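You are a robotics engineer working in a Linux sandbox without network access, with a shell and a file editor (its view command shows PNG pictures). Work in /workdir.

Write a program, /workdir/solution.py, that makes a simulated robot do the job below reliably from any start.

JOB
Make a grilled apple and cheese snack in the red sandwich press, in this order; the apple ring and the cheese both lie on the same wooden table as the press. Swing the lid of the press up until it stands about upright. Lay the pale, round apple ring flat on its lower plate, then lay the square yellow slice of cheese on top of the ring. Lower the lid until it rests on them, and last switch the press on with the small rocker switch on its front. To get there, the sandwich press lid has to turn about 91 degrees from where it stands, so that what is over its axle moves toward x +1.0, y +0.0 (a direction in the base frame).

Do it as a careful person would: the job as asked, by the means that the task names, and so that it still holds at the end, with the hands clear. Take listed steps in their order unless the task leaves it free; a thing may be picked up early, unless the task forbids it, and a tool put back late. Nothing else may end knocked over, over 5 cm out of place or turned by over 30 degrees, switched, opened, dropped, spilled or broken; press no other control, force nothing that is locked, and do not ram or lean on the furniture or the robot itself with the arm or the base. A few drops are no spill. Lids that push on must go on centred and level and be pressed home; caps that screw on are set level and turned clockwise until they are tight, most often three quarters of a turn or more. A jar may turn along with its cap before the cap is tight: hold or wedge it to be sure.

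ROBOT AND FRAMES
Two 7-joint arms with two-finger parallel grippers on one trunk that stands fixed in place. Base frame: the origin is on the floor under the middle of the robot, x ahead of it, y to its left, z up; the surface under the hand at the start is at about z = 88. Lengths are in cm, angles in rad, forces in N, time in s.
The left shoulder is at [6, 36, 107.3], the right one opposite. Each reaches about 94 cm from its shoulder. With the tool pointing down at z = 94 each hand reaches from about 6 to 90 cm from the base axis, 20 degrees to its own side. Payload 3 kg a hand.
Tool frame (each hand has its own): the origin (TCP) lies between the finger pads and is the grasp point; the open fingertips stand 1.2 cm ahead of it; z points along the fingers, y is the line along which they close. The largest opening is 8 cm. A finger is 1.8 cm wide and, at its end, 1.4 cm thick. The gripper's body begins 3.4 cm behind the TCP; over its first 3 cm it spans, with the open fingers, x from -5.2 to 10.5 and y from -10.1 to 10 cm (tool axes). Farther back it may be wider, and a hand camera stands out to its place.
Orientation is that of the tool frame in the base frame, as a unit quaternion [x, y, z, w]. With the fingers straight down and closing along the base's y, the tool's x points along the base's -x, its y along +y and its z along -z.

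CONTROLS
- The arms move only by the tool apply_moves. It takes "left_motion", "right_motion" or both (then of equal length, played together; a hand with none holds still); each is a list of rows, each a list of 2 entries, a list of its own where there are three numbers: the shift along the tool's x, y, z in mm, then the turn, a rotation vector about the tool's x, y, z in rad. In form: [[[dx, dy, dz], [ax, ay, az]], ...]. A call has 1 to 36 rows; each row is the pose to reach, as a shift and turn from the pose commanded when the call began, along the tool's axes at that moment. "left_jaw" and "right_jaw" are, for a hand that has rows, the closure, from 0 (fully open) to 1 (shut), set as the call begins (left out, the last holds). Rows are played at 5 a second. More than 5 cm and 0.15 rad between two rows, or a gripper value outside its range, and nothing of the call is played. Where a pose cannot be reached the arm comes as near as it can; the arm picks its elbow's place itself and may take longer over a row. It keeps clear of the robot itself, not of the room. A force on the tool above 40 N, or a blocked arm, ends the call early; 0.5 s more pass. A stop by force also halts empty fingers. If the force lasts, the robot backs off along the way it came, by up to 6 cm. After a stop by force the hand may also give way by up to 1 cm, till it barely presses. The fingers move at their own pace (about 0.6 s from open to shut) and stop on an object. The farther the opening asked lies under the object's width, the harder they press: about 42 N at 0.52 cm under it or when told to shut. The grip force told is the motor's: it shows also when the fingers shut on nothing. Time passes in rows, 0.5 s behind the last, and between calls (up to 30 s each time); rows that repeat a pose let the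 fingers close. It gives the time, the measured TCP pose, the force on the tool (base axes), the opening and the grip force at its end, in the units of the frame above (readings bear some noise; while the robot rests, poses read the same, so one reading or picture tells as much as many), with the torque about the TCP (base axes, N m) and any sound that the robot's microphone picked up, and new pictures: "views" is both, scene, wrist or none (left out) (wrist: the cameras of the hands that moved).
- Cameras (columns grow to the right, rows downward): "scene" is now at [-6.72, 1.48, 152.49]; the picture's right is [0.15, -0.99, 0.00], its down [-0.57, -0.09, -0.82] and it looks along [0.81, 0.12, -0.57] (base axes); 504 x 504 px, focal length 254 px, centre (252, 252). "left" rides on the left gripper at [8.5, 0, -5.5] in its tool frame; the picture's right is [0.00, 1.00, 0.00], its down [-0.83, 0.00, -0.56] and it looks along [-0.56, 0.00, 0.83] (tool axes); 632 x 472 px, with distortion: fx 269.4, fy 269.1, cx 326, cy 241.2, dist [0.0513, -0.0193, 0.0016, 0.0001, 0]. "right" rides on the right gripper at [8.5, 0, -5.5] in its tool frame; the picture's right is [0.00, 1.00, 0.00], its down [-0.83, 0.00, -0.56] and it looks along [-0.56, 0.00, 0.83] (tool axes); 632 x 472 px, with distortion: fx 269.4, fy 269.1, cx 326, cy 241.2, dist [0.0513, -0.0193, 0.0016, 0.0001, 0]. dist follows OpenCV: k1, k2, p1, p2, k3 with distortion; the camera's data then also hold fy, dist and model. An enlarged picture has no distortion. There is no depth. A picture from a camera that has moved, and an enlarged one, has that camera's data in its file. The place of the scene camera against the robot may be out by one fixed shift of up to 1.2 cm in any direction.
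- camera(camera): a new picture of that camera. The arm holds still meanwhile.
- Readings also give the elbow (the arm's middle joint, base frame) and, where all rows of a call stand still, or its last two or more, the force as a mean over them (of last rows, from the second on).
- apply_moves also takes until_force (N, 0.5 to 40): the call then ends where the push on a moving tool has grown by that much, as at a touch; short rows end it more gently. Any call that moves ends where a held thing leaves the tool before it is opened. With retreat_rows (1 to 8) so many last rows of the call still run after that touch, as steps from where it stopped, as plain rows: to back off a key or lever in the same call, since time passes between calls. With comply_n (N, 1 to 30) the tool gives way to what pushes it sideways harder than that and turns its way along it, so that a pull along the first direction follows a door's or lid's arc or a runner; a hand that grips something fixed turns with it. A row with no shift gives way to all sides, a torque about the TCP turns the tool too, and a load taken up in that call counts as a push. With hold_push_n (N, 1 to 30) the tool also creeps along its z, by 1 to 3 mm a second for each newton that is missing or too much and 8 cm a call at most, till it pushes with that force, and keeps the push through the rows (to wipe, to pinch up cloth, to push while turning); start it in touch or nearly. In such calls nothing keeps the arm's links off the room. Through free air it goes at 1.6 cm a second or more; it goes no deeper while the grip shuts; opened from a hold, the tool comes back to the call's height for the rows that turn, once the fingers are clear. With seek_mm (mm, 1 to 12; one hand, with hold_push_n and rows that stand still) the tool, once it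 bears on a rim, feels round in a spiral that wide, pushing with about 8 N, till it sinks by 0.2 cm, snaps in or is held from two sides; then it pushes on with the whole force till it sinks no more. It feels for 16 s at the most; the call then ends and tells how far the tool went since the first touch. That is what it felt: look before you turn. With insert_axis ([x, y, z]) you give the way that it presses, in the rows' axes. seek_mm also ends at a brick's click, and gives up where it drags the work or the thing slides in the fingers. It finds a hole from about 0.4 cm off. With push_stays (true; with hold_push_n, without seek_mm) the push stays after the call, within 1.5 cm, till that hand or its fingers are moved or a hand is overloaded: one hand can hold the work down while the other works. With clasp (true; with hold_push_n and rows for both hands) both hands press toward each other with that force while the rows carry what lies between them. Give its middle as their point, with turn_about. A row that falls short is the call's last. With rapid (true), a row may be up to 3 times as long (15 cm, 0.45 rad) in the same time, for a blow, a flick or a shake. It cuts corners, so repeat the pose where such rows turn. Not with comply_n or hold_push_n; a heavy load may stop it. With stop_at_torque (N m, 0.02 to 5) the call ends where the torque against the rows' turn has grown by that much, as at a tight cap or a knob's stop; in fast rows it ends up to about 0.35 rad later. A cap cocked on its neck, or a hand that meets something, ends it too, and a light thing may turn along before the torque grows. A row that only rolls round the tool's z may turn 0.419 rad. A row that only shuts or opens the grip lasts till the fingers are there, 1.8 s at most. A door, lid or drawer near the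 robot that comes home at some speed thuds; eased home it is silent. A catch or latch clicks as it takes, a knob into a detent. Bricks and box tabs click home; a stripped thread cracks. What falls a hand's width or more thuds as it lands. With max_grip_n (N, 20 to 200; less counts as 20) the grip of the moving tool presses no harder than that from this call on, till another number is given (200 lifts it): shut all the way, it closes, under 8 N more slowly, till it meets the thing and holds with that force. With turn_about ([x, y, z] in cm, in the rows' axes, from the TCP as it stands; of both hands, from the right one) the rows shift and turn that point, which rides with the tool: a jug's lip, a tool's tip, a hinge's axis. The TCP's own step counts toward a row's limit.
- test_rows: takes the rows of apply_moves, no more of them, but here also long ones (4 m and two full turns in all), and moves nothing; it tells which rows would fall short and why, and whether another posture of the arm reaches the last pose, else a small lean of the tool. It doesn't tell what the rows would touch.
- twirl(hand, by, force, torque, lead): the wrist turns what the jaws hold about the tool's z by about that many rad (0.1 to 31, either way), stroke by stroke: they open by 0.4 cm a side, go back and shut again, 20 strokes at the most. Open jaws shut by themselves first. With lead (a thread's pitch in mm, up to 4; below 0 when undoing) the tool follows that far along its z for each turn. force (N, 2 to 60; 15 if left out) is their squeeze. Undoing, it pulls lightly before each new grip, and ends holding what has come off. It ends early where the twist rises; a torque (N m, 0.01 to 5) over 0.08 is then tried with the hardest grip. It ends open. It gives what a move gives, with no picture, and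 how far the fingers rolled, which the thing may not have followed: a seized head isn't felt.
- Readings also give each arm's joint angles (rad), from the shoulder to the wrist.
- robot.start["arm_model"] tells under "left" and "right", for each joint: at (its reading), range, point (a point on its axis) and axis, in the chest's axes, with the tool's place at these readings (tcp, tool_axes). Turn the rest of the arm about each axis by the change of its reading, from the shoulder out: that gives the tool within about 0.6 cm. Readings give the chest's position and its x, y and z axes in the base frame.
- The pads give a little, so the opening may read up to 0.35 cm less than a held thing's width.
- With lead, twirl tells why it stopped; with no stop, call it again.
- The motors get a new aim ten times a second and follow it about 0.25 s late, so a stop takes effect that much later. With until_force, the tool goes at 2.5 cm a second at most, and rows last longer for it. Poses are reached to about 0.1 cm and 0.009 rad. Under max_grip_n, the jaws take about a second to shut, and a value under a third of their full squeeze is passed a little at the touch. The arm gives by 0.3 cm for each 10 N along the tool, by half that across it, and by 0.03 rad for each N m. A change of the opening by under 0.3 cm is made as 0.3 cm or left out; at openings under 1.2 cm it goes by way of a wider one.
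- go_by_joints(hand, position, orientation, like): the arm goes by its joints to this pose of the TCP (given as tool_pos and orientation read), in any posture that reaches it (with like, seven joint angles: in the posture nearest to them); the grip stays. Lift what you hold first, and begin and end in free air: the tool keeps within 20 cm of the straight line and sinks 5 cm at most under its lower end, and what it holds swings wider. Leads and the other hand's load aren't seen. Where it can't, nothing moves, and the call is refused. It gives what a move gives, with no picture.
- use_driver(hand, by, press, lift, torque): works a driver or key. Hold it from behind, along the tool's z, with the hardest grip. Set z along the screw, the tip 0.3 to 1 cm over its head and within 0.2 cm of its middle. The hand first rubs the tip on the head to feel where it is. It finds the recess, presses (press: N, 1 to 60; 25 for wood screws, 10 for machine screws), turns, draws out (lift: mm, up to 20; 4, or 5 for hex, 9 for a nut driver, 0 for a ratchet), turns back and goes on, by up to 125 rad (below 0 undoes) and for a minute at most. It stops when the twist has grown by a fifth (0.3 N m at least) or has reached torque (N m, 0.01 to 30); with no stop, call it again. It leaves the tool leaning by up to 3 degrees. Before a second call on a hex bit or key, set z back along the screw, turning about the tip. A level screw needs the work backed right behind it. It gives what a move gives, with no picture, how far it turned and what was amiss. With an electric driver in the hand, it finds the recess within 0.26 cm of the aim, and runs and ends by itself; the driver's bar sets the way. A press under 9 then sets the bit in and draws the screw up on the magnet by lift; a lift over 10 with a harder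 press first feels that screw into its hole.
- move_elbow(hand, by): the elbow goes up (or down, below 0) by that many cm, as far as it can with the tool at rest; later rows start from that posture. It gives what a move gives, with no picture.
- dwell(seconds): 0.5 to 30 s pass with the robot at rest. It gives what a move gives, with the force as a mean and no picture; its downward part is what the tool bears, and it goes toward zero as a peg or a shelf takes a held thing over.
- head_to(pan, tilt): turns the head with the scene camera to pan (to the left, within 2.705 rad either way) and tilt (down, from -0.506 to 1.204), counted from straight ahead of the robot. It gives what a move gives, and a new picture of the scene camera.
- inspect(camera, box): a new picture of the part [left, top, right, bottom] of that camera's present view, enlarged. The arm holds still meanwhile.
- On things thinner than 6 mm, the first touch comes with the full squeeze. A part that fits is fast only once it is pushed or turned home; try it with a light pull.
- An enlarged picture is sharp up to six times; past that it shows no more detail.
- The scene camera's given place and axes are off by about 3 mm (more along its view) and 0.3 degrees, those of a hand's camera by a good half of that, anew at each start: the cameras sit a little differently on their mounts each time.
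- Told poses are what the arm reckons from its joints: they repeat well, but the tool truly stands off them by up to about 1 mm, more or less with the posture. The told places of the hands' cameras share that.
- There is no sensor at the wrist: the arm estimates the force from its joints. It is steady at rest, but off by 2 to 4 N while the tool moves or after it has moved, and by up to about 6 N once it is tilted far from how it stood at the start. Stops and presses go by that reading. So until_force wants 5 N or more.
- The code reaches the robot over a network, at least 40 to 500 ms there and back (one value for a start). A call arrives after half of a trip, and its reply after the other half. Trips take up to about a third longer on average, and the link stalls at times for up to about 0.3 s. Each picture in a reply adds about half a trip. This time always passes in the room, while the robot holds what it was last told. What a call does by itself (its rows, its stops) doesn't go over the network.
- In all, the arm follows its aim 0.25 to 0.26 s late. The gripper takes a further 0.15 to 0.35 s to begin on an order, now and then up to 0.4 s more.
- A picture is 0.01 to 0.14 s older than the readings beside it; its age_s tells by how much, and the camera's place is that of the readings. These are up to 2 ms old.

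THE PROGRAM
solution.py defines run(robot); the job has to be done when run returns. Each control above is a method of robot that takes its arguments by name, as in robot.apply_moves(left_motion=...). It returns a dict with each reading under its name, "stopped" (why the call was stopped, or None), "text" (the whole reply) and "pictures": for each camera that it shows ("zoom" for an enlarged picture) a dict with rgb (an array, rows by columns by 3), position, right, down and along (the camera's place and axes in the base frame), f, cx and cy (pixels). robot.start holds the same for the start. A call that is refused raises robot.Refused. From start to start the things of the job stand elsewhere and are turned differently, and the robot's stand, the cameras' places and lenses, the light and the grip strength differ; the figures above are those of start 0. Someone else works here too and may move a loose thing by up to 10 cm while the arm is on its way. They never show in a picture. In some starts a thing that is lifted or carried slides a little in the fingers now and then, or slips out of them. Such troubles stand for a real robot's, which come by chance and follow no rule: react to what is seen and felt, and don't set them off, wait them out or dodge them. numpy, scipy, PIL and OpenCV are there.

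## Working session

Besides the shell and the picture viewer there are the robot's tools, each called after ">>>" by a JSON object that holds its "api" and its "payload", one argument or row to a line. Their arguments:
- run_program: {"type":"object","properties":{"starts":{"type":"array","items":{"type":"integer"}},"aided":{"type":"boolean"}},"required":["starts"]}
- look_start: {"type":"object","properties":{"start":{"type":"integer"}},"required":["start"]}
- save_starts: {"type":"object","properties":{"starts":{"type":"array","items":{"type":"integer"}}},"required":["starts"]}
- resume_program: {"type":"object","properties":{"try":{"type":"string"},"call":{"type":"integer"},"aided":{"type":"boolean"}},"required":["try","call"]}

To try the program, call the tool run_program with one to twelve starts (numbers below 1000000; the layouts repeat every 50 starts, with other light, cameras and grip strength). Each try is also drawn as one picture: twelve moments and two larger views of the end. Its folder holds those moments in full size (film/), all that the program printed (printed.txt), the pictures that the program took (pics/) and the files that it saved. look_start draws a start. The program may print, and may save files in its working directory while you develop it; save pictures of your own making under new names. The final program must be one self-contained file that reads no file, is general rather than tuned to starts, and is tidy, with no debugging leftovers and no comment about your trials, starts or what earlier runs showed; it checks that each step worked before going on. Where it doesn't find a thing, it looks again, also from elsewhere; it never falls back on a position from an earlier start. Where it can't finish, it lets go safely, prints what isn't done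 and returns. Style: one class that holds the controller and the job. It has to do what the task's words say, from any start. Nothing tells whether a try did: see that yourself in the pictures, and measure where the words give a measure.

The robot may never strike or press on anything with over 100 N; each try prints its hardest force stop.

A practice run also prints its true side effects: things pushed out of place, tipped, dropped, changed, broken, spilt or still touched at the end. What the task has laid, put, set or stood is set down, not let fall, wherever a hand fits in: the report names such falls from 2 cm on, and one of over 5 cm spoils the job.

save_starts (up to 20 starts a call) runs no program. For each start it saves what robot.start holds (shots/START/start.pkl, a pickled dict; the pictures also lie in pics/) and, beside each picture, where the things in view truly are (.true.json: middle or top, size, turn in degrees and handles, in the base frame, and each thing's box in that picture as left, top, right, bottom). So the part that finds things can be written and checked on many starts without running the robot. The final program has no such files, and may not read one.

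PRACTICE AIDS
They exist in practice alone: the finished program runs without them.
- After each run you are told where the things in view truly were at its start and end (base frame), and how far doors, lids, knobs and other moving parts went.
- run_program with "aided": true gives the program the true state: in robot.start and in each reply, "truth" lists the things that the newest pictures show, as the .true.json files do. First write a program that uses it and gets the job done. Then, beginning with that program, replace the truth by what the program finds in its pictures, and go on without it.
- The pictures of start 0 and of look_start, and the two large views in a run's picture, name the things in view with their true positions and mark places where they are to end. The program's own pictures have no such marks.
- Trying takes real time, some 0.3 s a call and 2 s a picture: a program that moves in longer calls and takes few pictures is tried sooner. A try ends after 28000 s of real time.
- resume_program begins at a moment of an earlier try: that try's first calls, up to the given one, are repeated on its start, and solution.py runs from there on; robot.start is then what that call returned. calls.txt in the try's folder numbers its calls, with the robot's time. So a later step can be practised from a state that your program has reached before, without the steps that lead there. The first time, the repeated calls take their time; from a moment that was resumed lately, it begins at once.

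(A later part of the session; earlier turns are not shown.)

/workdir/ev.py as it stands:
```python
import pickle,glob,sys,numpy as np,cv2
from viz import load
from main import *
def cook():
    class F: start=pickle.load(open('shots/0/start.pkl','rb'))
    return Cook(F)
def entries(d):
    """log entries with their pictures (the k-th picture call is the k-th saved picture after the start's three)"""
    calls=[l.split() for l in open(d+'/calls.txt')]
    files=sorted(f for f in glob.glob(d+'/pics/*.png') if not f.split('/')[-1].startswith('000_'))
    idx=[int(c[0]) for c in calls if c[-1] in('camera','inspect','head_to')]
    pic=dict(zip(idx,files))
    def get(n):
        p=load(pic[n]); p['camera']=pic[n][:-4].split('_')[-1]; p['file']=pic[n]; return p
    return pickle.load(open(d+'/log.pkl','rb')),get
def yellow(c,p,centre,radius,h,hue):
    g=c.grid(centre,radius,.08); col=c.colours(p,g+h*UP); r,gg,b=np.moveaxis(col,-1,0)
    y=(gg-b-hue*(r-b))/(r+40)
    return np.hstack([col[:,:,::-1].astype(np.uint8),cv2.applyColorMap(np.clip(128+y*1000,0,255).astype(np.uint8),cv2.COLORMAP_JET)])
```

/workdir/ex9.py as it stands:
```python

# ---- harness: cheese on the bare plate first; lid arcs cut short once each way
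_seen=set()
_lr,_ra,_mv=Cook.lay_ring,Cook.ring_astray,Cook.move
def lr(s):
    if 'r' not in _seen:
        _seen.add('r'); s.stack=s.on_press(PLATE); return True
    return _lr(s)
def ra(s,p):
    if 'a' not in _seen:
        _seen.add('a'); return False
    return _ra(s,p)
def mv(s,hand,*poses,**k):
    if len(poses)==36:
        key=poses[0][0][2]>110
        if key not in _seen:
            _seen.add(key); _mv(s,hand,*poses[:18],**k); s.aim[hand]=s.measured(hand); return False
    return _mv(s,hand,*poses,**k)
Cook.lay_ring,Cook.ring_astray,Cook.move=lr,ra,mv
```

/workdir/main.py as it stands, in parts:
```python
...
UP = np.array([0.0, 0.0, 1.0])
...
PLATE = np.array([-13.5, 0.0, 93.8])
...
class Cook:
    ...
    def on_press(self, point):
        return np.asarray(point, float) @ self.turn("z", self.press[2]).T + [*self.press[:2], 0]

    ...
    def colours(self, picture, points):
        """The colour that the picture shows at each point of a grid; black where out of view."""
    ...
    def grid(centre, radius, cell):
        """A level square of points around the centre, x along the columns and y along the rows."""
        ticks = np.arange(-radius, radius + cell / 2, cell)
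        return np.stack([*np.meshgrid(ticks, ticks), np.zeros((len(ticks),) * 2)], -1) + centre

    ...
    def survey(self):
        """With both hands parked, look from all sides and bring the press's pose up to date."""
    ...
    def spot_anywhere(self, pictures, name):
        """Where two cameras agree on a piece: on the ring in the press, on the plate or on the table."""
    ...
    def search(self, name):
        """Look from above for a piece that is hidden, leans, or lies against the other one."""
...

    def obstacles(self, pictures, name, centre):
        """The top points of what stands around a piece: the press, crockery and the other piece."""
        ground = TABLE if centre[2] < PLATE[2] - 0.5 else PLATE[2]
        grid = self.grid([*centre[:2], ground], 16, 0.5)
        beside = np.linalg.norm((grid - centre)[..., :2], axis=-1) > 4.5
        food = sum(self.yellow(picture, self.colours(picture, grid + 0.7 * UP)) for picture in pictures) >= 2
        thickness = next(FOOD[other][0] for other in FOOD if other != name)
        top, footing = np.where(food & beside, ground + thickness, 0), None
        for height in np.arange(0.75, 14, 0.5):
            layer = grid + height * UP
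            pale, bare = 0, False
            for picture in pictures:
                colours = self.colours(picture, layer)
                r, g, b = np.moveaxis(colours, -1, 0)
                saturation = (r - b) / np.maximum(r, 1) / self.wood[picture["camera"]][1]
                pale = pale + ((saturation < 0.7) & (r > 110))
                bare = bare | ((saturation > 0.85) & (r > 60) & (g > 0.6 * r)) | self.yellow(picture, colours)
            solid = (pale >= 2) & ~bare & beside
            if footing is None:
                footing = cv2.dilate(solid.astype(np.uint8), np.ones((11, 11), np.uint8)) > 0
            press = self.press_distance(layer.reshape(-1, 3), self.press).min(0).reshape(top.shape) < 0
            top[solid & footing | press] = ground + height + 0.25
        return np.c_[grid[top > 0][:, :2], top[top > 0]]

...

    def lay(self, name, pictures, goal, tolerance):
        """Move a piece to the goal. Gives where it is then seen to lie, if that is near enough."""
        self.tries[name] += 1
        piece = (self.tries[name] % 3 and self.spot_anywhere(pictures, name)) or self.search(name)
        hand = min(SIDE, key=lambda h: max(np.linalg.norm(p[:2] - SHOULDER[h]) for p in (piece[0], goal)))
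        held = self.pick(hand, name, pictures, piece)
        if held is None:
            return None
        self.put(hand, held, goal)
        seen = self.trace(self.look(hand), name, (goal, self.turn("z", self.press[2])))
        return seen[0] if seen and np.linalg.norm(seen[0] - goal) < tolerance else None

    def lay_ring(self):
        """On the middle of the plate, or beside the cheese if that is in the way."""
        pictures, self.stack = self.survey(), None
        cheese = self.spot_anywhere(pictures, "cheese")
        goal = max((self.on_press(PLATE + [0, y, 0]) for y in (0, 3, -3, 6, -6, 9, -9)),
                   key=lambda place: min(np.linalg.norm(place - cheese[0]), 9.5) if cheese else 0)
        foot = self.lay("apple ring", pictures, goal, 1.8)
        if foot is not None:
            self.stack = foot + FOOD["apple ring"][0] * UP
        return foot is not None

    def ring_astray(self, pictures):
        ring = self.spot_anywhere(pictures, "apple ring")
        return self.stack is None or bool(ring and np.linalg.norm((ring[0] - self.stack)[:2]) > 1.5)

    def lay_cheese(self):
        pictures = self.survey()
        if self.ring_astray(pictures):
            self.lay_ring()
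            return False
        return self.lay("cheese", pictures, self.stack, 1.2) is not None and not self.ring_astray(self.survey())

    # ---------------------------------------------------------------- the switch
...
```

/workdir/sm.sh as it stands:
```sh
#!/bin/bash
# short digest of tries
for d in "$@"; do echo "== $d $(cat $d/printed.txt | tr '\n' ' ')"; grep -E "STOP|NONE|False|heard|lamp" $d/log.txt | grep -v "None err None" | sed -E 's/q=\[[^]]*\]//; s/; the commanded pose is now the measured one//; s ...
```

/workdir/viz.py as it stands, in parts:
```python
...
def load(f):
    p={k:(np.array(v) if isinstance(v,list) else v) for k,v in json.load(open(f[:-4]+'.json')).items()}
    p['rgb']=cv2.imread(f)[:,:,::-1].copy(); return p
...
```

```bash
cd /workdir; ./sm.sh runs/021_*; for s in 202 208 209; do echo; grep -E "trace|slide" runs/021_start$s/log.txt | cut -c1-150; done; sed -E 's/q=\[[^]]*\]//' runs/021_start208/log.txt | cut -c1-150 | sed -n '8,34p'
```

```text
== runs/021_start202 The snack is in the press and the press is on. 
#17 t=38 r n=36 [54.4, -10.65, 96.32] F[0.6, 0.5, 1.0] w=2.69 g=0.2   heard: thud
#93 t=194 r n=8 [70.05, -13.68, 96.29] F[0.9, 1.3, -0.5] w=6.45 g=20.2  STOP stopped in row 7 (right hand): the force on the tool changed by as much as was asked; the commanded pose now lies
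   > spot apple ring left r42 NONE true [71.0, -13.7, 94.1] 
   > spot apple ring right r42 NONE true [71.0, -13.7, 94.1] 
   > spot apple ring scene r42 NONE true [71.0, -13.7, 94.1] 
#141 t=308 l n=2 [57.6, -20.57, 91.12] F[-8.0, 2.4, 0.2] w=8.0 g=0.0   heard: click
   > lamp_lit True true 7.0 
== runs/021_start208 The snack is in the press and the press is on. 
   > trace cheese left NONE at [32.93, 11.93, 88.0] err [1.93, 9.63, 0.05] tyaw -91.0 
#63 t=164 l n=22 [65.71, 9.9, 97.1] F[0.5, -0.9, -0.7] w=5.5 g=0.0  STOP stopped in row 22 (left hand): the held thing left the tool 
   > spot apple ring left r42 NONE true [65.5, 9.3, 94.1] 
   > spot apple ring right r42 NONE true [65.5, 9.3, 94.1] 
   > spot apple ring scene r42 NONE true [65.5, 9.3, 94.1] 
#130 t=342 l n=2 [52.49, -5.43, 91.22] F[-9.2, -1.0, -2.7] w=7.96 g=0.7   heard: click
   > lamp_lit True true 7.0 
== runs/021_start209 The snack is in the press and the press is on. 
   > spot cheese left r42 NONE true [48.5, -6.8, 88.4] 
   > spot cheese right r42 NONE true [48.5, -6.8, 88.4] 
   > spot apple ring scene r42 NONE true [47.1, -25.5, 88.3] 
   > spot cheese left r42 NONE true [65.9, -5.1, 94.3] 
   > spot cheese right r42 NONE true [65.9, -5.1, 94.3] 
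   > spot cheese scene r42 NONE true [65.9, -5.1, 94.3] 
#82 t=192 r n=7 [65.93, -5.15, 96.1] F[0.0, -0.8, 1.8] w=5.98 g=17.2  STOP stopped in row 5 (right hand): the force on the tool changed by as much as was asked; the commanded pose now lies o
#83 t=194 r n=7 [65.94, -5.14, 96.09] F[-1.2, -0.5, 1.2] w=5.98 g=17.6  STOP stopped in row 3 (right hand): the force on the tool changed by as much as was asked; the commanded pose now lies
   > spot apple ring left r42 NONE true [65.9, -5.1, 95.0] 
   > spot apple ring right r42 NONE true [65.9, -5.1, 95.0] 
   > spot apple ring scene r42 NONE true [65.9, -5.1, 95.0] 
   > spot cheese left r42 NONE true [65.9, -5.0, 94.3] 
   > spot cheese right r42 NONE true [65.9, -5.0, 94.3] 
   > spot cheese scene r42 NONE true [65.9, -5.0, 94.3] 
   > fit_piece cheese share 0.0 NONE true [65.9, -5.0, 94.3] 
   > spot apple ring left r42 NONE true [66.1, -5.1, 95.0] 
   > spot apple ring right r42 NONE true [66.1, -5.1, 95.0] 
   > spot apple ring scene r42 NONE true [66.1, -5.1, 95.0] 
#162 t=392 l n=2 [52.46, -20.19, 91.16] F[-8.7, 0.2, 0.8] w=8.0 g=0.0   heard: click
   > lamp_lit True true 7.0 

   > trace cheese right [36.9, -4.3, 88.0] moved [-0.25, 0.0] yaw 72 err [-0.1, 0.1, 0.05] tyaw -18.0 (0.2s)
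   > trace cheese right [37.0, -4.05, 88.0] moved [0.1, 0.25] yaw 73 err [-0.0, 0.35, 0.05] tyaw -18.0 (0.2s)
   > trace cheese right [70.93, -4.58, 93.8] moved [-0.1, 0.1] yaw -0 err [0.23, 0.02, -0.05] tyaw -90.0 (0.2s)
   > trace apple ring right [53.32, -14.69, 88.0] moved [0.0, 0.05] yaw 90 err [0.22, 0.01, 0.0] tyaw -164.0 (0.0s)
   > trace apple ring right [53.57, -14.64, 88.0] moved [0.25, 0.05] yaw 90 err [0.47, 0.06, 0.0] tyaw -164.0 (0.0s)
   > trace apple ring right [71.06, -13.58, 93.8] moved [0.05, 0.05] yaw -0 err [0.26, 0.02, 0.0] tyaw -157.0 (0.0s)
   > trace cheese right [70.51, -4.5, 93.8] moved [-0.35, -0.15] yaw 89 err [-0.19, 0.1, -0.05] tyaw -90.0 (0.2s)
   > trace cheese right [70.56, -4.2, 93.8] moved [0.05, 0.3] yaw 90 err [-0.14, 0.4, -0.05] tyaw -90.0 (0.2s)
   > trace cheese right [71.06, -13.58, 94.4] moved [0.0, 0.0] yaw -0 err [0.26, 0.02, -0.05] tyaw 180.0 (0.3s)

   > trace cheese left [32.93, 11.93, 88.0] moved [0.15, 0.2] yaw 91 err [-0.17, 0.23, 0.05] tyaw -89.0 (0.2s)
   > trace cheese left NONE at [32.93, 11.93, 88.0] err [1.93, 9.63, 0.05] tyaw -91.0 (0.2s)
   > trace apple ring left [47.54, -14.2, 88.0] moved [0.35, 0.25] yaw 90 err [-0.06, 0.2, 0.0] tyaw -141.0 (0.0s)
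   > trace apple ring left [47.59, -14.2, 88.0] moved [0.05, 0.0] yaw 90 err [-0.01, 0.2, 0.0] tyaw -141.0 (0.0s)
   > trace apple ring left [65.43, 9.5, 93.8] moved [-0.35, -0.35] yaw 0 err [-0.07, 0.1, 0.0] tyaw -166.0 (0.0s)
   > trace cheese left [30.94, 2.54, 88.0] moved [0.3, 0.2] yaw 88 err [-0.06, 0.24, 0.05] tyaw -91.0 (0.2s)
   > trace cheese left [30.89, 2.54, 88.0] moved [-0.05, 0.0] yaw 88 err [-0.11, 0.24, 0.05] tyaw -91.0 (0.2s)
   > trace cheese left [65.48, 9.25, 94.4] moved [0.05, -0.25] yaw -1 err [-0.12, 0.15, -0.05] tyaw -90.0 (0.2s)

   > trace cheese right [48.41, -6.94, 87.95] moved [-0.05, 0.0] yaw 150 err [-0.08, -0.14, -0.0] tyaw 61.0 (0.2s)
   > trace cheese right [48.41, -6.94, 87.95] moved [0.0, 0.0] yaw 150 err [-0.08, -0.14, -0.0] tyaw 61.0 (0.2s)
   > trace cheese right [65.82, -5.19, 93.8] moved [-0.05, -0.05] yaw -3 err [-0.08, -0.09, -0.05] tyaw 87.0 (0.2s)
   > trace apple ring right [46.94, -25.66, 88.0] moved [0.1, -0.45] yaw 90 err [-0.16, -0.16, -0.0] tyaw -167.0 (0.0s)
   > trace apple ring right [46.99, -25.66, 88.0] moved [0.05, 0.0] yaw 90 err [-0.11, -0.16, -0.0] tyaw -167.0 (0.0s)
   > trace apple ring right [66.23, -5.3, 93.8] moved [0.4, -0.15] yaw -0 err [0.33, -0.2, -0.9] tyaw -142.0 (0.0s)
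   > trace cheese right [65.77, -5.2, 93.83] moved [-0.3, -0.15] yaw 176 err [-0.19, -0.14, -0.03] tyaw 87.0 (0.2s)
   > trace cheese right [65.97, -5.15, 93.83] moved [0.2, 0.05] yaw 179 err [0.01, -0.09, -0.03] tyaw 87.0 (0.2s)
   > trace cheese right [65.83, -5.25, 94.4] moved [-0.4, 0.05] yaw 1 err [-0.37, -0.15, 0.55] tyaw 92.0 (0.2s)
#12 t=21 l n=2 [47.04, 15.6, 99.68] F[0.9, -3.2, -3.9] w=4.21 g=0.1   
#13 t=24 l n=9 [49.39, 15.55, 96.41] F[1.0, -1.1, -1.1] w=4.21 g=0.0   
#14 t=28 l n=7 [49.32, 15.58, 96.36] F[-3.0, -0.3, -0.8] w=2.18 g=16.6   
#15 t=31 l n=7 [49.32, 15.58, 96.36] F[2.0, -0.7, -0.8] w=2.69 g=0.0   
#16 t=36 l n=18 [60.24, 15.44, 118.09] F[-2.0, -2.4, -2.2] w=2.73 g=1.7   
#17 t=44 l n=36 [49.58, 15.6, 96.41] F[-2.0, -3.2, -1.1] w=2.69 g=1.1   
#18 t=47 l n=7 [49.6, 15.68, 96.39] F[0.2, -3.5, -1.2] w=4.41 g=0.1   
#19 t=49 l n=6 [43.2, 15.65, 105.36] F[1.9, -1.1, -1.8] w=4.41 g=0.1   
#20 t=53 l n=15 [34.0, 35.89, 130.13] F[0.1, -2.5, 0.2] w=8.0 g=0.1   
   > fit_press True ['l', 'r'] [79.34, 9.96, 0.03, -0.53] err [-0.06, -0.04, 0.03, -0.53] q 0.0 (0.5s)
#24 t=60 l n=14 [43.1, 15.64, 109.79] F[2.2, -1.7, -0.9] w=4.1 g=0.0   
#25 t=63 l n=7 [43.04, 15.4, 105.17] F[0.6, -1.4, -1.2] w=4.1 g=0.0   
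   > fit_press True ['l'] [79.24, 10.08, -0.01, -0.0] err [-0.16, 0.08, -0.01, -0.0] q 0.0 (0.2s)
#27 t=65 l n=2 [46.93, 15.6, 99.61] F[1.4, -2.7, -1.3] w=4.1 g=0.1   
#28 t=68 l n=9 [49.39, 15.56, 96.42] F[0.4, -1.8, -0.2] w=4.1 g=0.0   
#29 t=72 l n=7 [49.31, 15.56, 96.38] F[-1.7, -2.7, -0.5] w=2.18 g=20.7   
#30 t=75 l n=7 [49.4, 15.58, 96.35] F[1.8, -2.1, -0.5] w=2.69 g=0.1   
#31 t=83 l n=36 [86.12, 15.49, 124.28] F[2.5, -2.0, -1.3] w=2.69 g=0.1   
#32 t=86 l n=7 [86.22, 15.51, 124.3] F[1.5, -1.8, -0.9] w=4.37 g=0.0   
#33 t=88 l n=6 [76.71, 15.58, 129.79] F[2.4, -1.2, -3.1] w=4.37 g=0.1   
#34 t=94 l n=17 [33.97, 35.83, 129.9] F[0.3, -1.3, -2.1] w=8.0 g=0.0   
   > fit_press True ['l', 'r'] [79.31, 9.9, 0.17, 100.51] err [-0.09, -0.1, 0.17, 0.51] q 0.0 (0.5s)
   > fit_press True ['l', 'r'] [79.28, 9.91, 0.07, 100.37] err [-0.12, -0.09, 0.07, 0.37] q 0.0 (0.5s)
   > spot cheese left r42 [32.78, 11.73, 88.0] err [-0.32, 0.03, 0.05] dyaw -1 (0.1s)
   > spot cheese right r42 [33.01, 12.03, 88.0] err [-0.09, 0.33, 0.05] dyaw -1 (0.1s)
   > spot cheese scene r42 [33.68, 11.43, 88.0] err [0.58, -0.27, 0.05] dyaw -1 (0.1s)
   > choose_grasp [90.0, 0.0] room 1.50 n=526 (0.0s)
```

View /workdir/runs/021_start209/film.png

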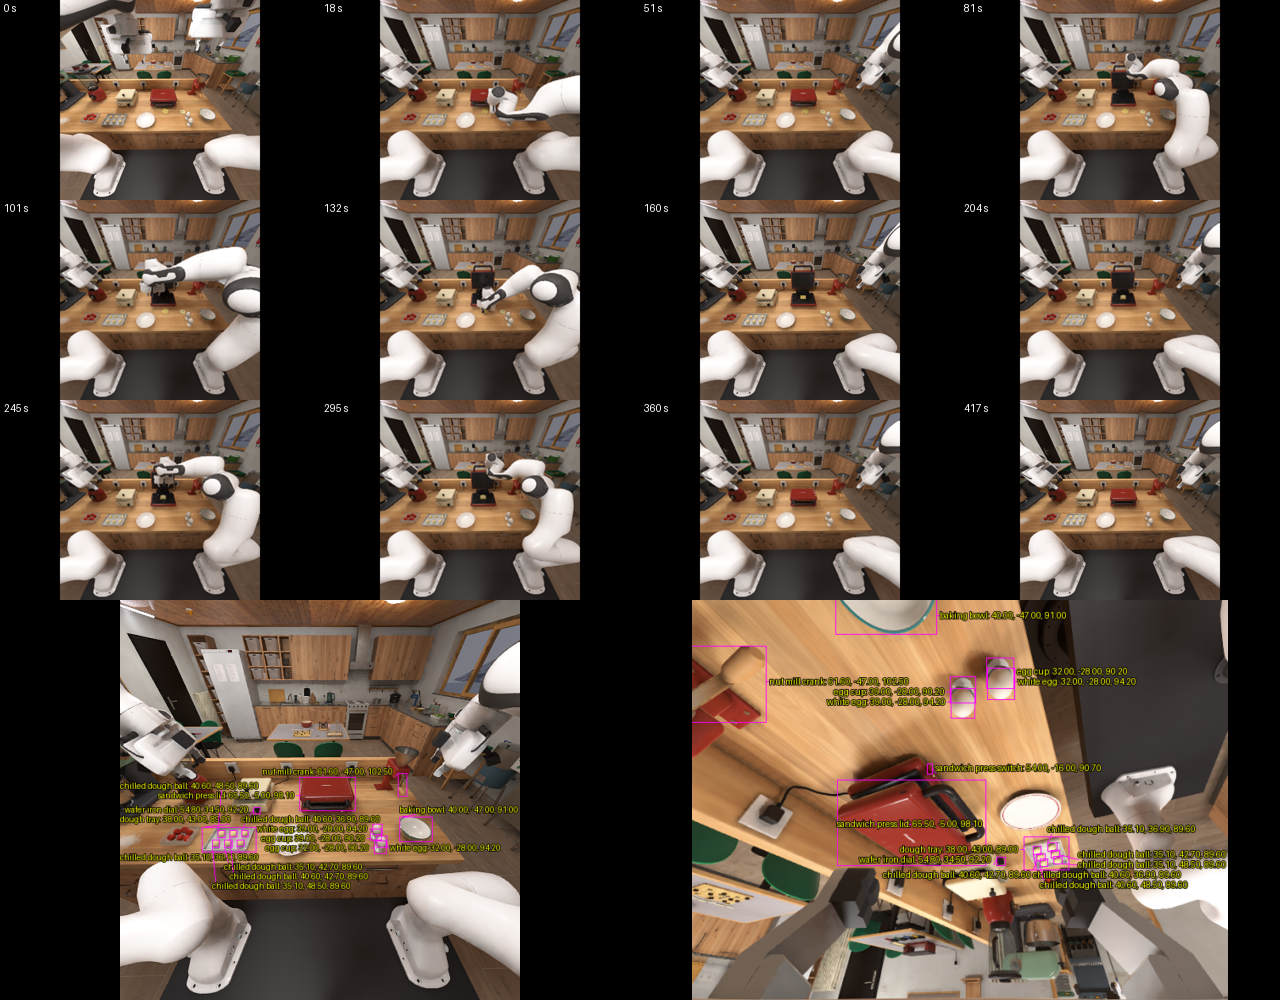

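```bash
cd /workdir; cat > t23.py <<'E'
from ev import *
c=cook()
log,get=entries('runs/021_start209')
rows=[];seen=set()
for e in log:
    if e[0]=='spot' and e[2]=='cheese' and e[4]==42 and e[5] and len(rows)<6 and e[1] not in seen:
        seen.add(e[1]); p=get(e[1]); c.wood=e[6]; t=np.array(e[5]['centre'])-[0,0,.45]
        print(e[1],p['camera'],t,c.wood[p['camera']], c.colours(p,c.grid(t+.9*UP,1,1)).mean((0,1)))
        rows.append(yellow(c,p,t,7,.9,c.wood[p['camera']][0]))
cv2.imwrite('v/a.png',cv2.resize(np.vstack([np.hstack(rows[:3]),np.hstack(rows[3:6])]),None,fx=1.3,fy=1.3))
E
python t23.py
```

```text
38 left [48.5  -6.8  87.95] (np.float32(0.4964468), np.float32(0.5193355)) [254.88623 254.79402 164.31099]
39 right [48.5  -6.8  87.95] (np.float32(0.4738785), np.float32(0.5095294)) [254.19276 254.33405 166.54549]
40 scene [48.5  -6.8  87.95] (np.float32(0.5038227), np.float32(0.5227616)) [223.24382 193.12532 110.01327]
69 left [65.9  -5.1  93.85] (np.float32(0.5063882), np.float32(0.5107696)) [233.34407  201.37909  113.033966]
70 right [65.9  -5.1  93.85] (np.float32(0.48481205), np.float32(0.5046644)) [237.59044  202.57838  118.283134]
71 scene [65.9  -5.1  93.85] (np.float32(0.50202394), np.float32(0.52262366)) [186.61992 159.83272  89.72764]
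```

View /workdir/v/a.png

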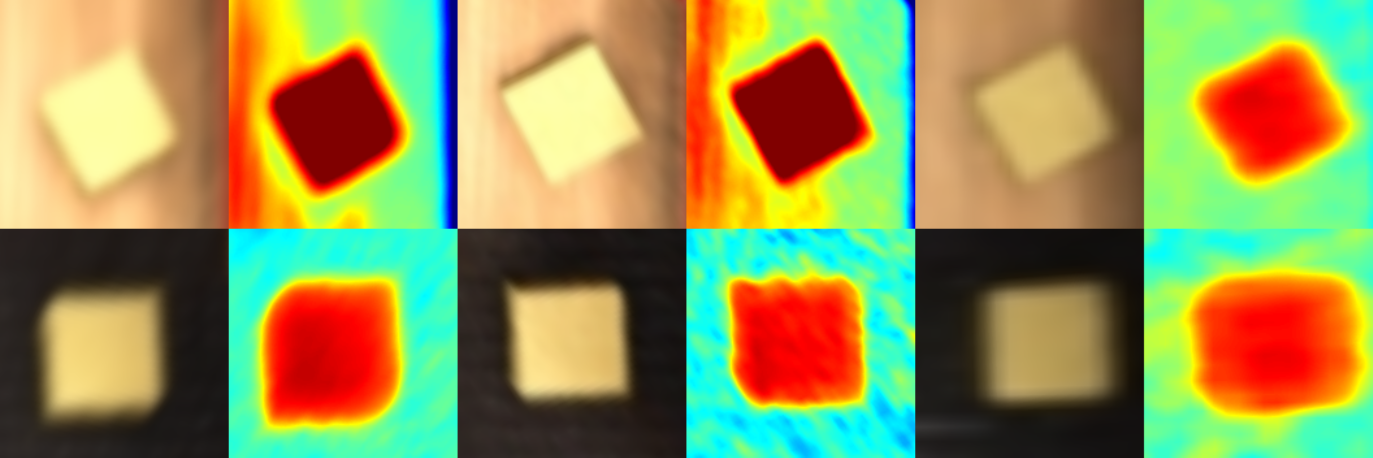

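```bash
cd /workdir; cat > patch6.py <<'E'
s=open('main.py').read()
def rep(a,b,n=1):
    global s
    assert s.count(a)==n,(a,s.count(a))
    s=s.replace(a,b)
rep('''    def obstacles(self, pictures, name, centre):
''','''    def find(self, pictures, name):
        """Every third try does not trust the view from afar."""
        self.tries[name] += 1
        return (self.tries[name] % 3 and self.spot_anywhere(pictures, name)) or self.search(name)

    def other_food(self, pictures, grid, centre):
        """Which points of a grid are covered by food, leaving out the piece at the centre."""
        votes = sum(self.yellow(picture, self.colours(picture, grid + 0.7 * UP)) for picture in pictures)
        return (votes >= 2) & (np.linalg.norm((grid - centre)[..., :2], axis=-1) > 4.5)

    def obstacles(self, pictures, name, centre):
''')
rep('''        food = sum(self.yellow(picture, self.colours(picture, grid + 0.7 * UP)) for picture in pictures) >= 2
''','')
rep("np.where(food & beside, ground + thickness, 0)","np.where(self.other_food(pictures, grid, centre), ground + thickness, 0)")
rep('''    def lay(self, name, pictures, goal, tolerance):
        """Move a piece to the goal. Gives where it is then seen to lie, if that is near enough."""
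        self.tries[name] += 1
        piece = (self.tries[name] % 3 and self.spot_anywhere(pictures, name)) or self.search(name)
''','''    def lay(self, name, pictures, piece, goal, tolerance):
        """Move a piece to the goal. Gives where it is then seen to lie, if that is near enough."""
''')
rep('''        cheese = self.spot_anywhere(pictures, "cheese")
        goal = max((self.on_press(PLATE + [0, y, 0]) for y in (0, 3, -3, 6, -6, 9, -9)),
                   key=lambda place: min(np.linalg.norm(place - cheese[0]), 9.5) if cheese else 0)
        foot = self.lay("apple ring", pictures, goal, 1.8)
''','''        ring, plate = self.find(pictures, "apple ring"), self.grid(self.on_press(PLATE), 9.5, 0.5)
        covered = plate[self.other_food(pictures, plate, ring[0])]
        goal = min((self.on_press(PLATE + [0, y, 0]) for y in (0, 3, -3, 6, -6, 9, -9)),
                   key=lambda place: (np.linalg.norm(covered - place, axis=1) < 6).sum() // 12)
        foot = self.lay("apple ring", pictures, ring, goal, 1.8)
''')
rep('''        return self.lay("cheese", pictures, self.stack, 1.2) is not None and not self.ring_astray(self.survey())
''','''        foot = self.lay("cheese", pictures, self.find(pictures, "cheese"), self.stack, 1.2)
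        return foot is not None and not self.ring_astray(self.survey())
''')
open('main.py','w').write(s)
E
python patch6.py; awk 'length>120' main.py
cat > t24.py <<'E'
from ev import *
c=cook(); n=0
for d in sorted(glob.glob('runs/0[12][0-9]_*')):
    try: log,get=entries(d)
    except Exception: continue
    out=[]
    for i,e in enumerate(log[:-1]):
        nx=log[i+1]
        if e[0]=='fit' and len(e[1])==2 and e[2] and e[2][3]>90 and nx[0]=='spot' and nx[2]=='apple ring' and nx[5]:
            try: pics=[get(e[1][0]+k) for k in range(3)]
            except KeyError: continue
            c.press=np.array(e[2],float); c.wood=nx[6]
            plate=c.grid(c.on_press(PLATE),9.5,.5)
            k=c.other_food(pics,plate,np.array(nx[5]['centre'])).sum(); n+=1
            if k: out.append((int(k),np.round(np.array(nx[5]['centre'])-c.on_press(PLATE),1).tolist()))
    if out: print(d,out)
print(n)
E
python t24.py
```

```text
runs/011_start58 [(3, [0.4, 0.0, 0.3])]
runs/013_start69 [(38, [-0.1, 0.0, 0.3])]
runs/015_start110 [(163, [0.2, -0.7, 0.3])]
runs/020_start206 [(114, [-0.1, 0.0, 0.3])]
runs/021_start202 [(275, [-17.8, -9.7, -5.5]), (281, [-17.8, -9.7, -5.5]), (273, [-0.1, -8.6, 0.3]), (18, [0.1, -8.7, 0.3])]
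runs/021_start208 [(18, [-0.4, -0.7, 0.3])]
runs/021_start209 [(249, [-18.8, -20.5, -5.5]), (247, [-18.8, -20.5, -5.5]), (22, [0.0, -0.1, 1.2]), (13, [0.2, -0.1, 1.2])]
255
```

```bash
cd /workdir; sed -i 's|< 6).sum() // 12)|< 6).sum() // 20)|' main.py; sed -i 's/^Cook.lay_ring,Cook.ring_astray,Cook.move=lr,ra,mv/Cook.lay_ring,Cook.ring_astray=lr,ra/' ex9.py; cat main.py dbg.py ex9.py > solution.py
```

```text
(no output)
```

>>> {"api": "run_program", "payload": {
  "starts": [209,211],
  "aided": true
}}

```text
start 209: the program ran to its end; ended at 305 s after 125 calls; force stops 0; side effects: none; picture: runs/022_start209/film.png
truly, at the start (base frame, cm): sandwich press lid middle [65.3, -5.0, 97.3], turned to -0.0 degrees (shut 0.0, open 100.0); apple ring middle [47.1, -25.5, 88.3], turned -167.0 degrees; raclette cheese middle [48.5, -6.8, 88.4], turned 61.0 degrees; sandwich press switch middle [53.9, -16.0, 90.8], turned to -7.0 degrees (shut -7.0, open 7.0)
truly, at the end (base frame, cm): sandwich press lid middle [65.4, -5.0, 97.7], turned to 1.8 degrees (shut 0.0, open 100.0); raclette cheese middle [58.1, 4.2, 94.9], turned 180.0 degrees; sandwich press switch middle [53.9, -16.0, 90.7], turned to 7.0 degrees (shut -7.0, open 7.0); white egg middle [32.0, -28.0, 94.2], turned -91.0 degrees; white egg middle [39.0, -28.0, 94.2], turned -91.0 degrees; nut mill crank middle [61.6, -47.0, 102.5], turned to 0.0 degrees (shut 0.0, open 360.0); chilled dough ball middle [35.1, 36.9, 89.6], turned -91.0 degrees; chilled dough ball middle [40.6, 36.9, 89.6], turned -91.0 degrees; chilled dough ball middle [35.1, 42.7, 89.6], turned -91.0 degrees; egg cup middle [32.0, -28.0, 90.2], turned -90.0 degrees; baking bowl middle [40.0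, -47.0, 91.0], turned 144.0 degrees; egg cup middle [39.0, -28.0, 90.2], turned -90.0 degrees; chilled dough ball middle [40.6, 42.7, 89.6], turned -91.0 degrees; chilled dough ball middle [35.1, 48.5, 89.6], turned -91.0 degrees; dough tray middle [38.0, 43.0, 89.0], turned -90.0 degrees; chilled dough ball middle [40.6, 48.5, 89.6], turned -91.0 degrees
truly, parts that move: sandwich press lid turns from 0 (shut) to 100 (open) degrees: -0 at the start, -0 to 100 on the way, 1.8 at the end; sandwich press switch turns from -7 (shut) to 7 (open) degrees: -7 at the start, -7 to 7 on the way, 7 at the end; wafer iron dial turns from 0 (shut) to 60 (open) degrees: 0 at the start, 0 to 0 on the way, 0 at the end; nut mill crank turns from 0 (shut) to 360 (open) degrees: 0 at the start, 0 to 0 on the way, 0 at the end; top tin drawer slides from 0 (shut) to 410 (open) mm: 0 at the start, 0 to 0 on the way, 0 at the end; middle tin drawer slides from 0 (shut) to 410 (open) mm: 0 at the start, 0 to 0 on the way, 0 at the end; wafer iron lid turns from 0 (shut) to 100 (open) degrees: -0 at the start, -0 to -0 on the way, -0 at the end
The snack is in the press and the press is on.

start 211: the program ran to its end; ended at 288 s after 130 calls; force stops 0; side effects: none; picture: runs/022_start211/film.png
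truly, at the start (base frame, cm): sandwich press lid middle [65.3, 0.0, 97.3], turned to -0.0 degrees (shut 0.0, open 100.0); apple ring middle [31.3, -7.3, 88.3], turned 79.0 degrees; raclette cheese middle [48.3, -6.2, 88.4], turned -126.0 degrees; sandwich press switch middle [53.9, -11.0, 90.8], turned to -7.0 degrees (shut -7.0, open 7.0)
truly, at the end (base frame, cm): sandwich press lid middle [65.4, 0.0, 98.1], turned to 3.3 degrees (shut 0.0, open 100.0); sandwich press switch middle [53.9, -11.0, 90.7], turned to 7.0 degrees (shut -7.0, open 7.0); white egg middle [32.0, -23.0, 94.2], turned -91.0 degrees; white egg middle [39.0, -23.0, 94.2], turned -91.0 degrees; nut mill crank middle [61.6, -42.0, 102.5], turned to 0.0 degrees (shut 0.0, open 360.0); baking bowl middle [40.0, -42.0, 91.0], turned 144.0 degrees; chilled dough ball middle [35.1, 41.9, 89.6], turned -91.0 degrees; chilled dough ball middle [40.6, 41.9, 89.6], turned -91.0 degrees; chilled dough ball middle [35.1, 47.7, 89.6], turned -91.0 degrees; egg cup middle [32.0, -23.0, 90.2], turned -90.0 degrees; chilled dough ball middle [40.6, 47.7, 89.6], turned -91.0 degrees; egg cup middle [39.0, -23.0, 90.2], turned -90.0 degrees; wafer iron dial middle [54.8, 39.5, 92.2], turned to 0.0 degrees (shut 0.0, open 60.0); dough tray middle [38.0, 48.0, 89.0], turned -90.0 degrees; chilled dough ball middle [35.1, 53.5, 89.6], turned -91.0 degrees; chilled dough ball middle [40.6, 53.5, 89.6], turned -91.0 degrees
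truly, parts that move: sandwich press lid turns from 0 (shut) to 100 (open) degrees: -0 at the start, -0 to 100 on the way, 3.3 at the end; sandwich press switch turns from -7 (shut) to 7 (open) degrees: -7 at the start, -7 to 7 on the way, 7 at the end; wafer iron dial turns from 0 (shut) to 60 (open) degrees: 0 at the start, 0 to 0 on the way, 0 at the end; nut mill crank turns from 0 (shut) to 360 (open) degrees: 0 at the start, 0 to 0 on the way, 0 at the end; top tin drawer slides from 0 (shut) to 410 (open) mm: 0 at the start, 0 to 0 on the way, 0 at the end; middle tin drawer slides from 0 (shut) to 410 (open) mm: 0 at the start, 0 to 0 on the way, 0 at the end
The snack is in the press and the press is on.
```

```bash
cd /workdir; sed -E 's/q=\[[^]]*\]//' runs/022_start209/log.txt | cut -c1-170 | sed -n '88,150p'; grep trace runs/022_start211/log.txt | cut -c1-150
```

```text
#81 t=184 r n=10 [65.71, -5.41, 95.12] F[0.1, -0.2, 1.3] w=8.0 g=0.1   
#82 t=187 r n=7 [65.7, -5.43, 95.11] F[-0.8, -0.2, 1.0] w=6.48 g=18.0   
#83 t=191 r n=17 [65.87, 3.69, 98.02] F[0.2, -1.1, -0.3] w=6.48 g=18.4   
#84 t=194 r n=7 [65.87, 3.69, 98.03] F[0.2, -1.2, -0.4] w=6.48 g=17.8   
#85 t=196 r n=8 [65.76, 3.56, 95.92] F[1.1, -1.3, 1.7] w=6.48 g=17.8   
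#86 t=199 r n=7 [65.77, 3.55, 95.93] F[1.0, -1.3, 2.1] w=7.96 g=0.0   
#87 t=201 r n=7 [65.77, 3.56, 104.94] F[0.0, 0.3, -0.8] w=7.96 g=0.1   
   > trace cheese right [65.46, 3.4, 94.4] moved [-0.35, -0.3] yaw -1 err [-0.04, -0.1, -0.05] tyaw 180.0 (0.2s)
#89 t=206 r n=19 [34.0, -36.09, 129.81] F[1.3, -0.5, -0.6] w=7.96 g=0.0   
   > fit_press True ['l', 'r'] [79.3, -5.24, -0.37, 100.11] err [-0.0, -0.24, -0.37, 0.11] q 0.0 (0.6s)
   > spot apple ring left r42 NONE true [65.8, 3.9, 94.1] (0.0s)
   > spot apple ring right r42 NONE true [65.8, 3.9, 94.1] (0.0s)
   > spot apple ring scene r42 NONE true [65.8, 3.9, 94.1] (0.0s)
#93 t=213 r n=17 [76.66, -10.92, 129.73] F[-2.9, 1.3, 2.4] w=4.12 g=0.0   
#94 t=215 r n=3 [76.64, -10.69, 129.83] F[-1.5, -0.4, 1.8] w=4.12 g=0.1   
   > fit_press True ['r'] [79.16, -5.16, 0.42, 100.81] err [-0.14, -0.16, 0.42, 0.81] q 0.0 (0.1s)
#96 t=217 r n=2 [82.5, -10.62, 126.43] F[-2.3, -0.3, 1.7] w=4.12 g=0.1   
#97 t=219 r n=9 [86.08, -10.61, 124.27] F[-1.8, 1.2, 1.0] w=4.12 g=0.1   
#98 t=223 r n=7 [86.11, -10.62, 124.31] F[-1.7, 0.3, 1.2] w=2.18 g=18.9   
#99 t=225 r n=7 [86.11, -10.62, 124.31] F[-2.1, 0.1, 1.2] w=2.68 g=0.0   
#100 t=234 r n=36 [49.87, -10.74, 100.98] F[-3.4, 0.0, -1.3] w=2.76 g=1.8   
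#101 t=238 r n=18 [49.38, -10.72, 96.67] F[-0.4, 0.4, 0.9] w=3.56 g=0.2   
#102 t=241 r n=7 [49.39, -10.73, 96.65] F[-1.0, 0.2, 1.0] w=4.36 g=0.0   
#103 t=243 r n=6 [43.01, -10.77, 105.7] F[-1.7, -0.2, 1.2] w=4.36 g=0.1   
#104 t=247 r n=16 [34.04, -35.96, 130.02] F[0.4, 0.2, 1.4] w=7.96 g=0.1   
   > fit_press True ['l', 'r'] [79.26, -4.87, 0.31, 2.43] err [-0.04, 0.13, 0.31, -0.27] q 0.0 (0.6s)
#108 t=253 r n=13 [33.97, -55.31, 130.17] F[-0.6, 1.0, 1.2] w=7.96 g=0.0   
#109 t=259 l n=28 [42.97, -19.05, 109.76] F[0.4, 0.3, 2.3] w=8.0 g=0.1   
#110 t=266 l n=15 [43.01, -19.29, 96.85] F[0.1, 1.5, 2.0] w=8.0 g=0.0   
   > fit_press True ['l'] [79.27, -4.92, -0.18, 2.24] err [-0.03, 0.08, -0.18, -0.06] q 0.0 (0.2s)
#112 t=272 l n=12 [51.2, -20.18, 91.54] F[0.7, 0.1, 1.8] w=8.0 g=0.1   
#113 t=274 l n=5 [52.29, -20.24, 91.59] F[0.7, 0.8, 0.7] w=8.0 g=0.1   
#114 t=275 l n=2 [52.31, -20.29, 91.63] F[-2.7, 1.6, 1.7] w=8.0 g=0.0   
#115 t=276 l n=2 [52.31, -20.28, 91.56] F[-4.6, 0.5, 1.7] w=8.0 g=0.1   
#116 t=277 l n=2 [52.33, -20.34, 91.5] F[-7.8, 1.0, 2.7] w=8.0 g=0.0   
#117 t=279 l n=2 [52.31, -20.39, 91.41] F[-9.4, 0.9, 3.5] w=8.0 g=0.0   
#118 t=280 l n=2 [52.49, -20.39, 91.17] F[-9.1, 0.8, 0.4] w=8.0 g=0.0   heard: click
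#119 t=283 l n=9 [42.83, -18.99, 96.85] F[1.3, 2.1, 1.9] w=8.0 g=0.0   
#120 t=286 r n=12 [34.0, -49.14, 129.94] F[-0.1, -1.0, 0.8] w=7.96 g=0.0   
#121 t=292 l n=27 [39.23, -13.21, 109.96] F[0.0, -0.4, -0.6] w=8.0 g=0.0   
#122 t=297 l n=10 [39.25, -13.2, 102.0] F[-0.9, 0.7, 0.1] w=8.0 g=0.1   
   > fit_press True ['l'] [78.99, -5.57, -1.13, 2.22] err [-0.41, -0.57, -1.13, 0.32] q 0.0 (0.2s)
   > lamp_lit True true 7.0 (0.2s)
#124 t=302 l n=18 [34.12, 36.02, 130.1] F[0.4, 0.6, 0.3] w=8.0 g=0.1   
#125 t=305 r n=11 [33.94, -36.03, 129.96] F[1.2, 0.6, 0.7] w=7.96 g=0.0   
   > trace cheese left [48.22, -6.01, 88.0] moved [-0.35, 0.3] yaw 54 err [-0.08, 0.19, 0.05] tyaw -126.0 (0.2s)
   > trace cheese left [48.32, -6.11, 88.0] moved [0.1, -0.1] yaw 54 err [0.02, 0.09, 0.05] tyaw -126.0 (0.2s)
   > trace cheese left [66.13, 0.39, 93.8] moved [-0.1, 0.2] yaw -13 err [-0.17, 0.09, -0.05] tyaw -102.0 (0.2s)
   > trace apple ring right [31.24, -7.26, 88.0] moved [-0.15, 0.2] yaw 90 err [-0.06, 0.04, 0.0] tyaw 79.0 (0.0s)
   > trace apple ring right NONE at [31.24, -7.26, 88.0] err [-3.06, 4.34, 0.0] tyaw 79.0 (0.0s)
   > trace apple ring right [34.21, -11.47, 88.0] moved [-0.2, 0.3] yaw 90 err [-0.09, 0.13, 0.0] tyaw 79.0 (0.0s)
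   > trace apple ring right [34.16, -11.47, 88.0] moved [-0.05, 0.0] yaw 90 err [-0.14, 0.13, 0.0] tyaw 79.0 (0.0s)
   > trace apple ring right [66.34, -8.77, 93.8] moved [0.15, 0.05] yaw -0 err [0.04, 0.03, 0.0] tyaw 129.0 (0.0s)
   > trace cheese right [66.35, 0.29, 93.8] moved [-0.3, 0.1] yaw 75 err [0.05, -0.01, -0.05] tyaw -102.0 (0.2s)
   > trace cheese right [66.15, 0.39, 93.8] moved [-0.2, 0.1] yaw 76 err [-0.15, 0.09, -0.05] tyaw -102.0 (0.2s)
   > trace cheese right [66.44, -8.72, 94.4] moved [0.1, 0.05] yaw 2 err [0.04, 0.08, -0.05] tyaw -88.0 (0.2s)
```

```bash
cd /workdir; cat > sh2.py <<'E'
import glob,pickle,numpy as np,sys
for d in sorted(glob.glob('runs/*/log.pkl')):
    try: L=pickle.load(open(d,'rb'))
    except Exception as e: continue
    T=[np.array(l[2]) for l in L if l[0]=='fit' and l[2]]
    op=[i for i,t in enumerate(T) if t[3]>90]
    if not op or op[-1]==len(T)-1: continue
    px,py=T[op[-1]][:2]
    def last(n):
        t=[l[4] for l in L if l[0]=='trace' and l[2]==n and l[4]]
        if not t: return None
        t=t[-1]; return [round(t['centre'][0]-px+13.5,1),round(t['centre'][1]-py,1),t['centre'][2],t['yaw']]
    print(d[5:-8],[float(t[3]) for t in T[op[-1]+1:]],'ring',np.array(last('apple ring')).tolist(),'cheese',np.array(last('cheese')).tolist())
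E
python sh2.py
```

```text
009_start0 [3.0, 3.0, 3.0] ring None cheese None
010_start1 [3.1, 3.1, 3.1] ring None cheese None
010_start11 [3.0, 3.0, 3.0] ring None cheese None
010_start20 [3.0, 3.0, 3.0] ring None cheese None
010_start21 [3.0, 2.8, 2.5, 2.4, 2.3] ring None cheese None
010_start4 [3.1, 3.1, 3.1] ring None cheese None
010_start9 [3.1, 3.1, 3.1, 3.1, 3.1] ring None cheese NoneTraceback (most recent call last):
  File "/workdir/sh2.py", line 13, in <module>
    print(d[5:-8],[float(t[3]) for t in T[op[-1]+1:]],'ring',np.array(last('apple ring')).tolist(),'cheese',np.array(last('cheese')).tolist())
                                                                      ~~~~^^^^^^^^^^^^^^
  File "/workdir/sh2.py", line 12, in last
    t=t[-1]; return [round(t['centre'][0]-px+13.5,1),round(t['centre'][1]-py,1),t['centre'][2],t['yaw']]
                           ~^^^^^^^^^^
IndexError: invalid index to scalar variable.
```

```bash
cd /workdir; ls runs/022_start209/pics | tail -14; ls runs/022_start209/film; tail -40 runs/022_start209/calls.txt
```

```text
114_scene.json
114_scene.png
117_right.json
117_right.png
130_left.json
130_left.png
131_right.json
131_right.png
132_scene.json
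132_scene.png
137_left.json
137_left.png
151_left.json
151_left.png
00_0s.png
01_18s.png
02_47s.png
03_62s.png
04_82s.png
05_99s.png
06_118s.png
07_147s.png
08_181s.png
09_219s.png
10_248s.png
11_305s.png
86 198.7 s apply_moves
87 201.0 s apply_moves
88 201.4 s camera
89 206.5 s apply_moves
90 206.9 s camera
91 207.4 s camera
92 208.0 s camera
93 213.2 s apply_moves
94 214.7 s apply_moves
95 215.1 s camera
96 216.8 s apply_moves
97 219.4 s apply_moves
98 222.7 s apply_moves
99 225.4 s apply_moves
100 233.5 s apply_moves
101 238.0 s apply_moves
102 240.7 s apply_moves
103 242.8 s apply_moves
104 246.8 s apply_moves
105 247.2 s camera
106 247.8 s camera
107 248.4 s camera
108 252.7 s apply_moves
109 259.1 s apply_moves
110 265.6 s apply_moves
111 266.0 s camera
112 271.7 s apply_moves
113 273.6 s apply_moves
114 274.9 s apply_moves
115 276.1 s apply_moves
116 277.4 s apply_moves
117 278.7 s apply_moves
118 280.0 s apply_moves
119 282.7 s apply_moves
120 286.0 s apply_moves
121 292.3 s apply_moves
122 296.8 s apply_moves
123 297.1 s camera
124 302.0 s apply_moves
125 305.1 s apply_moves
```

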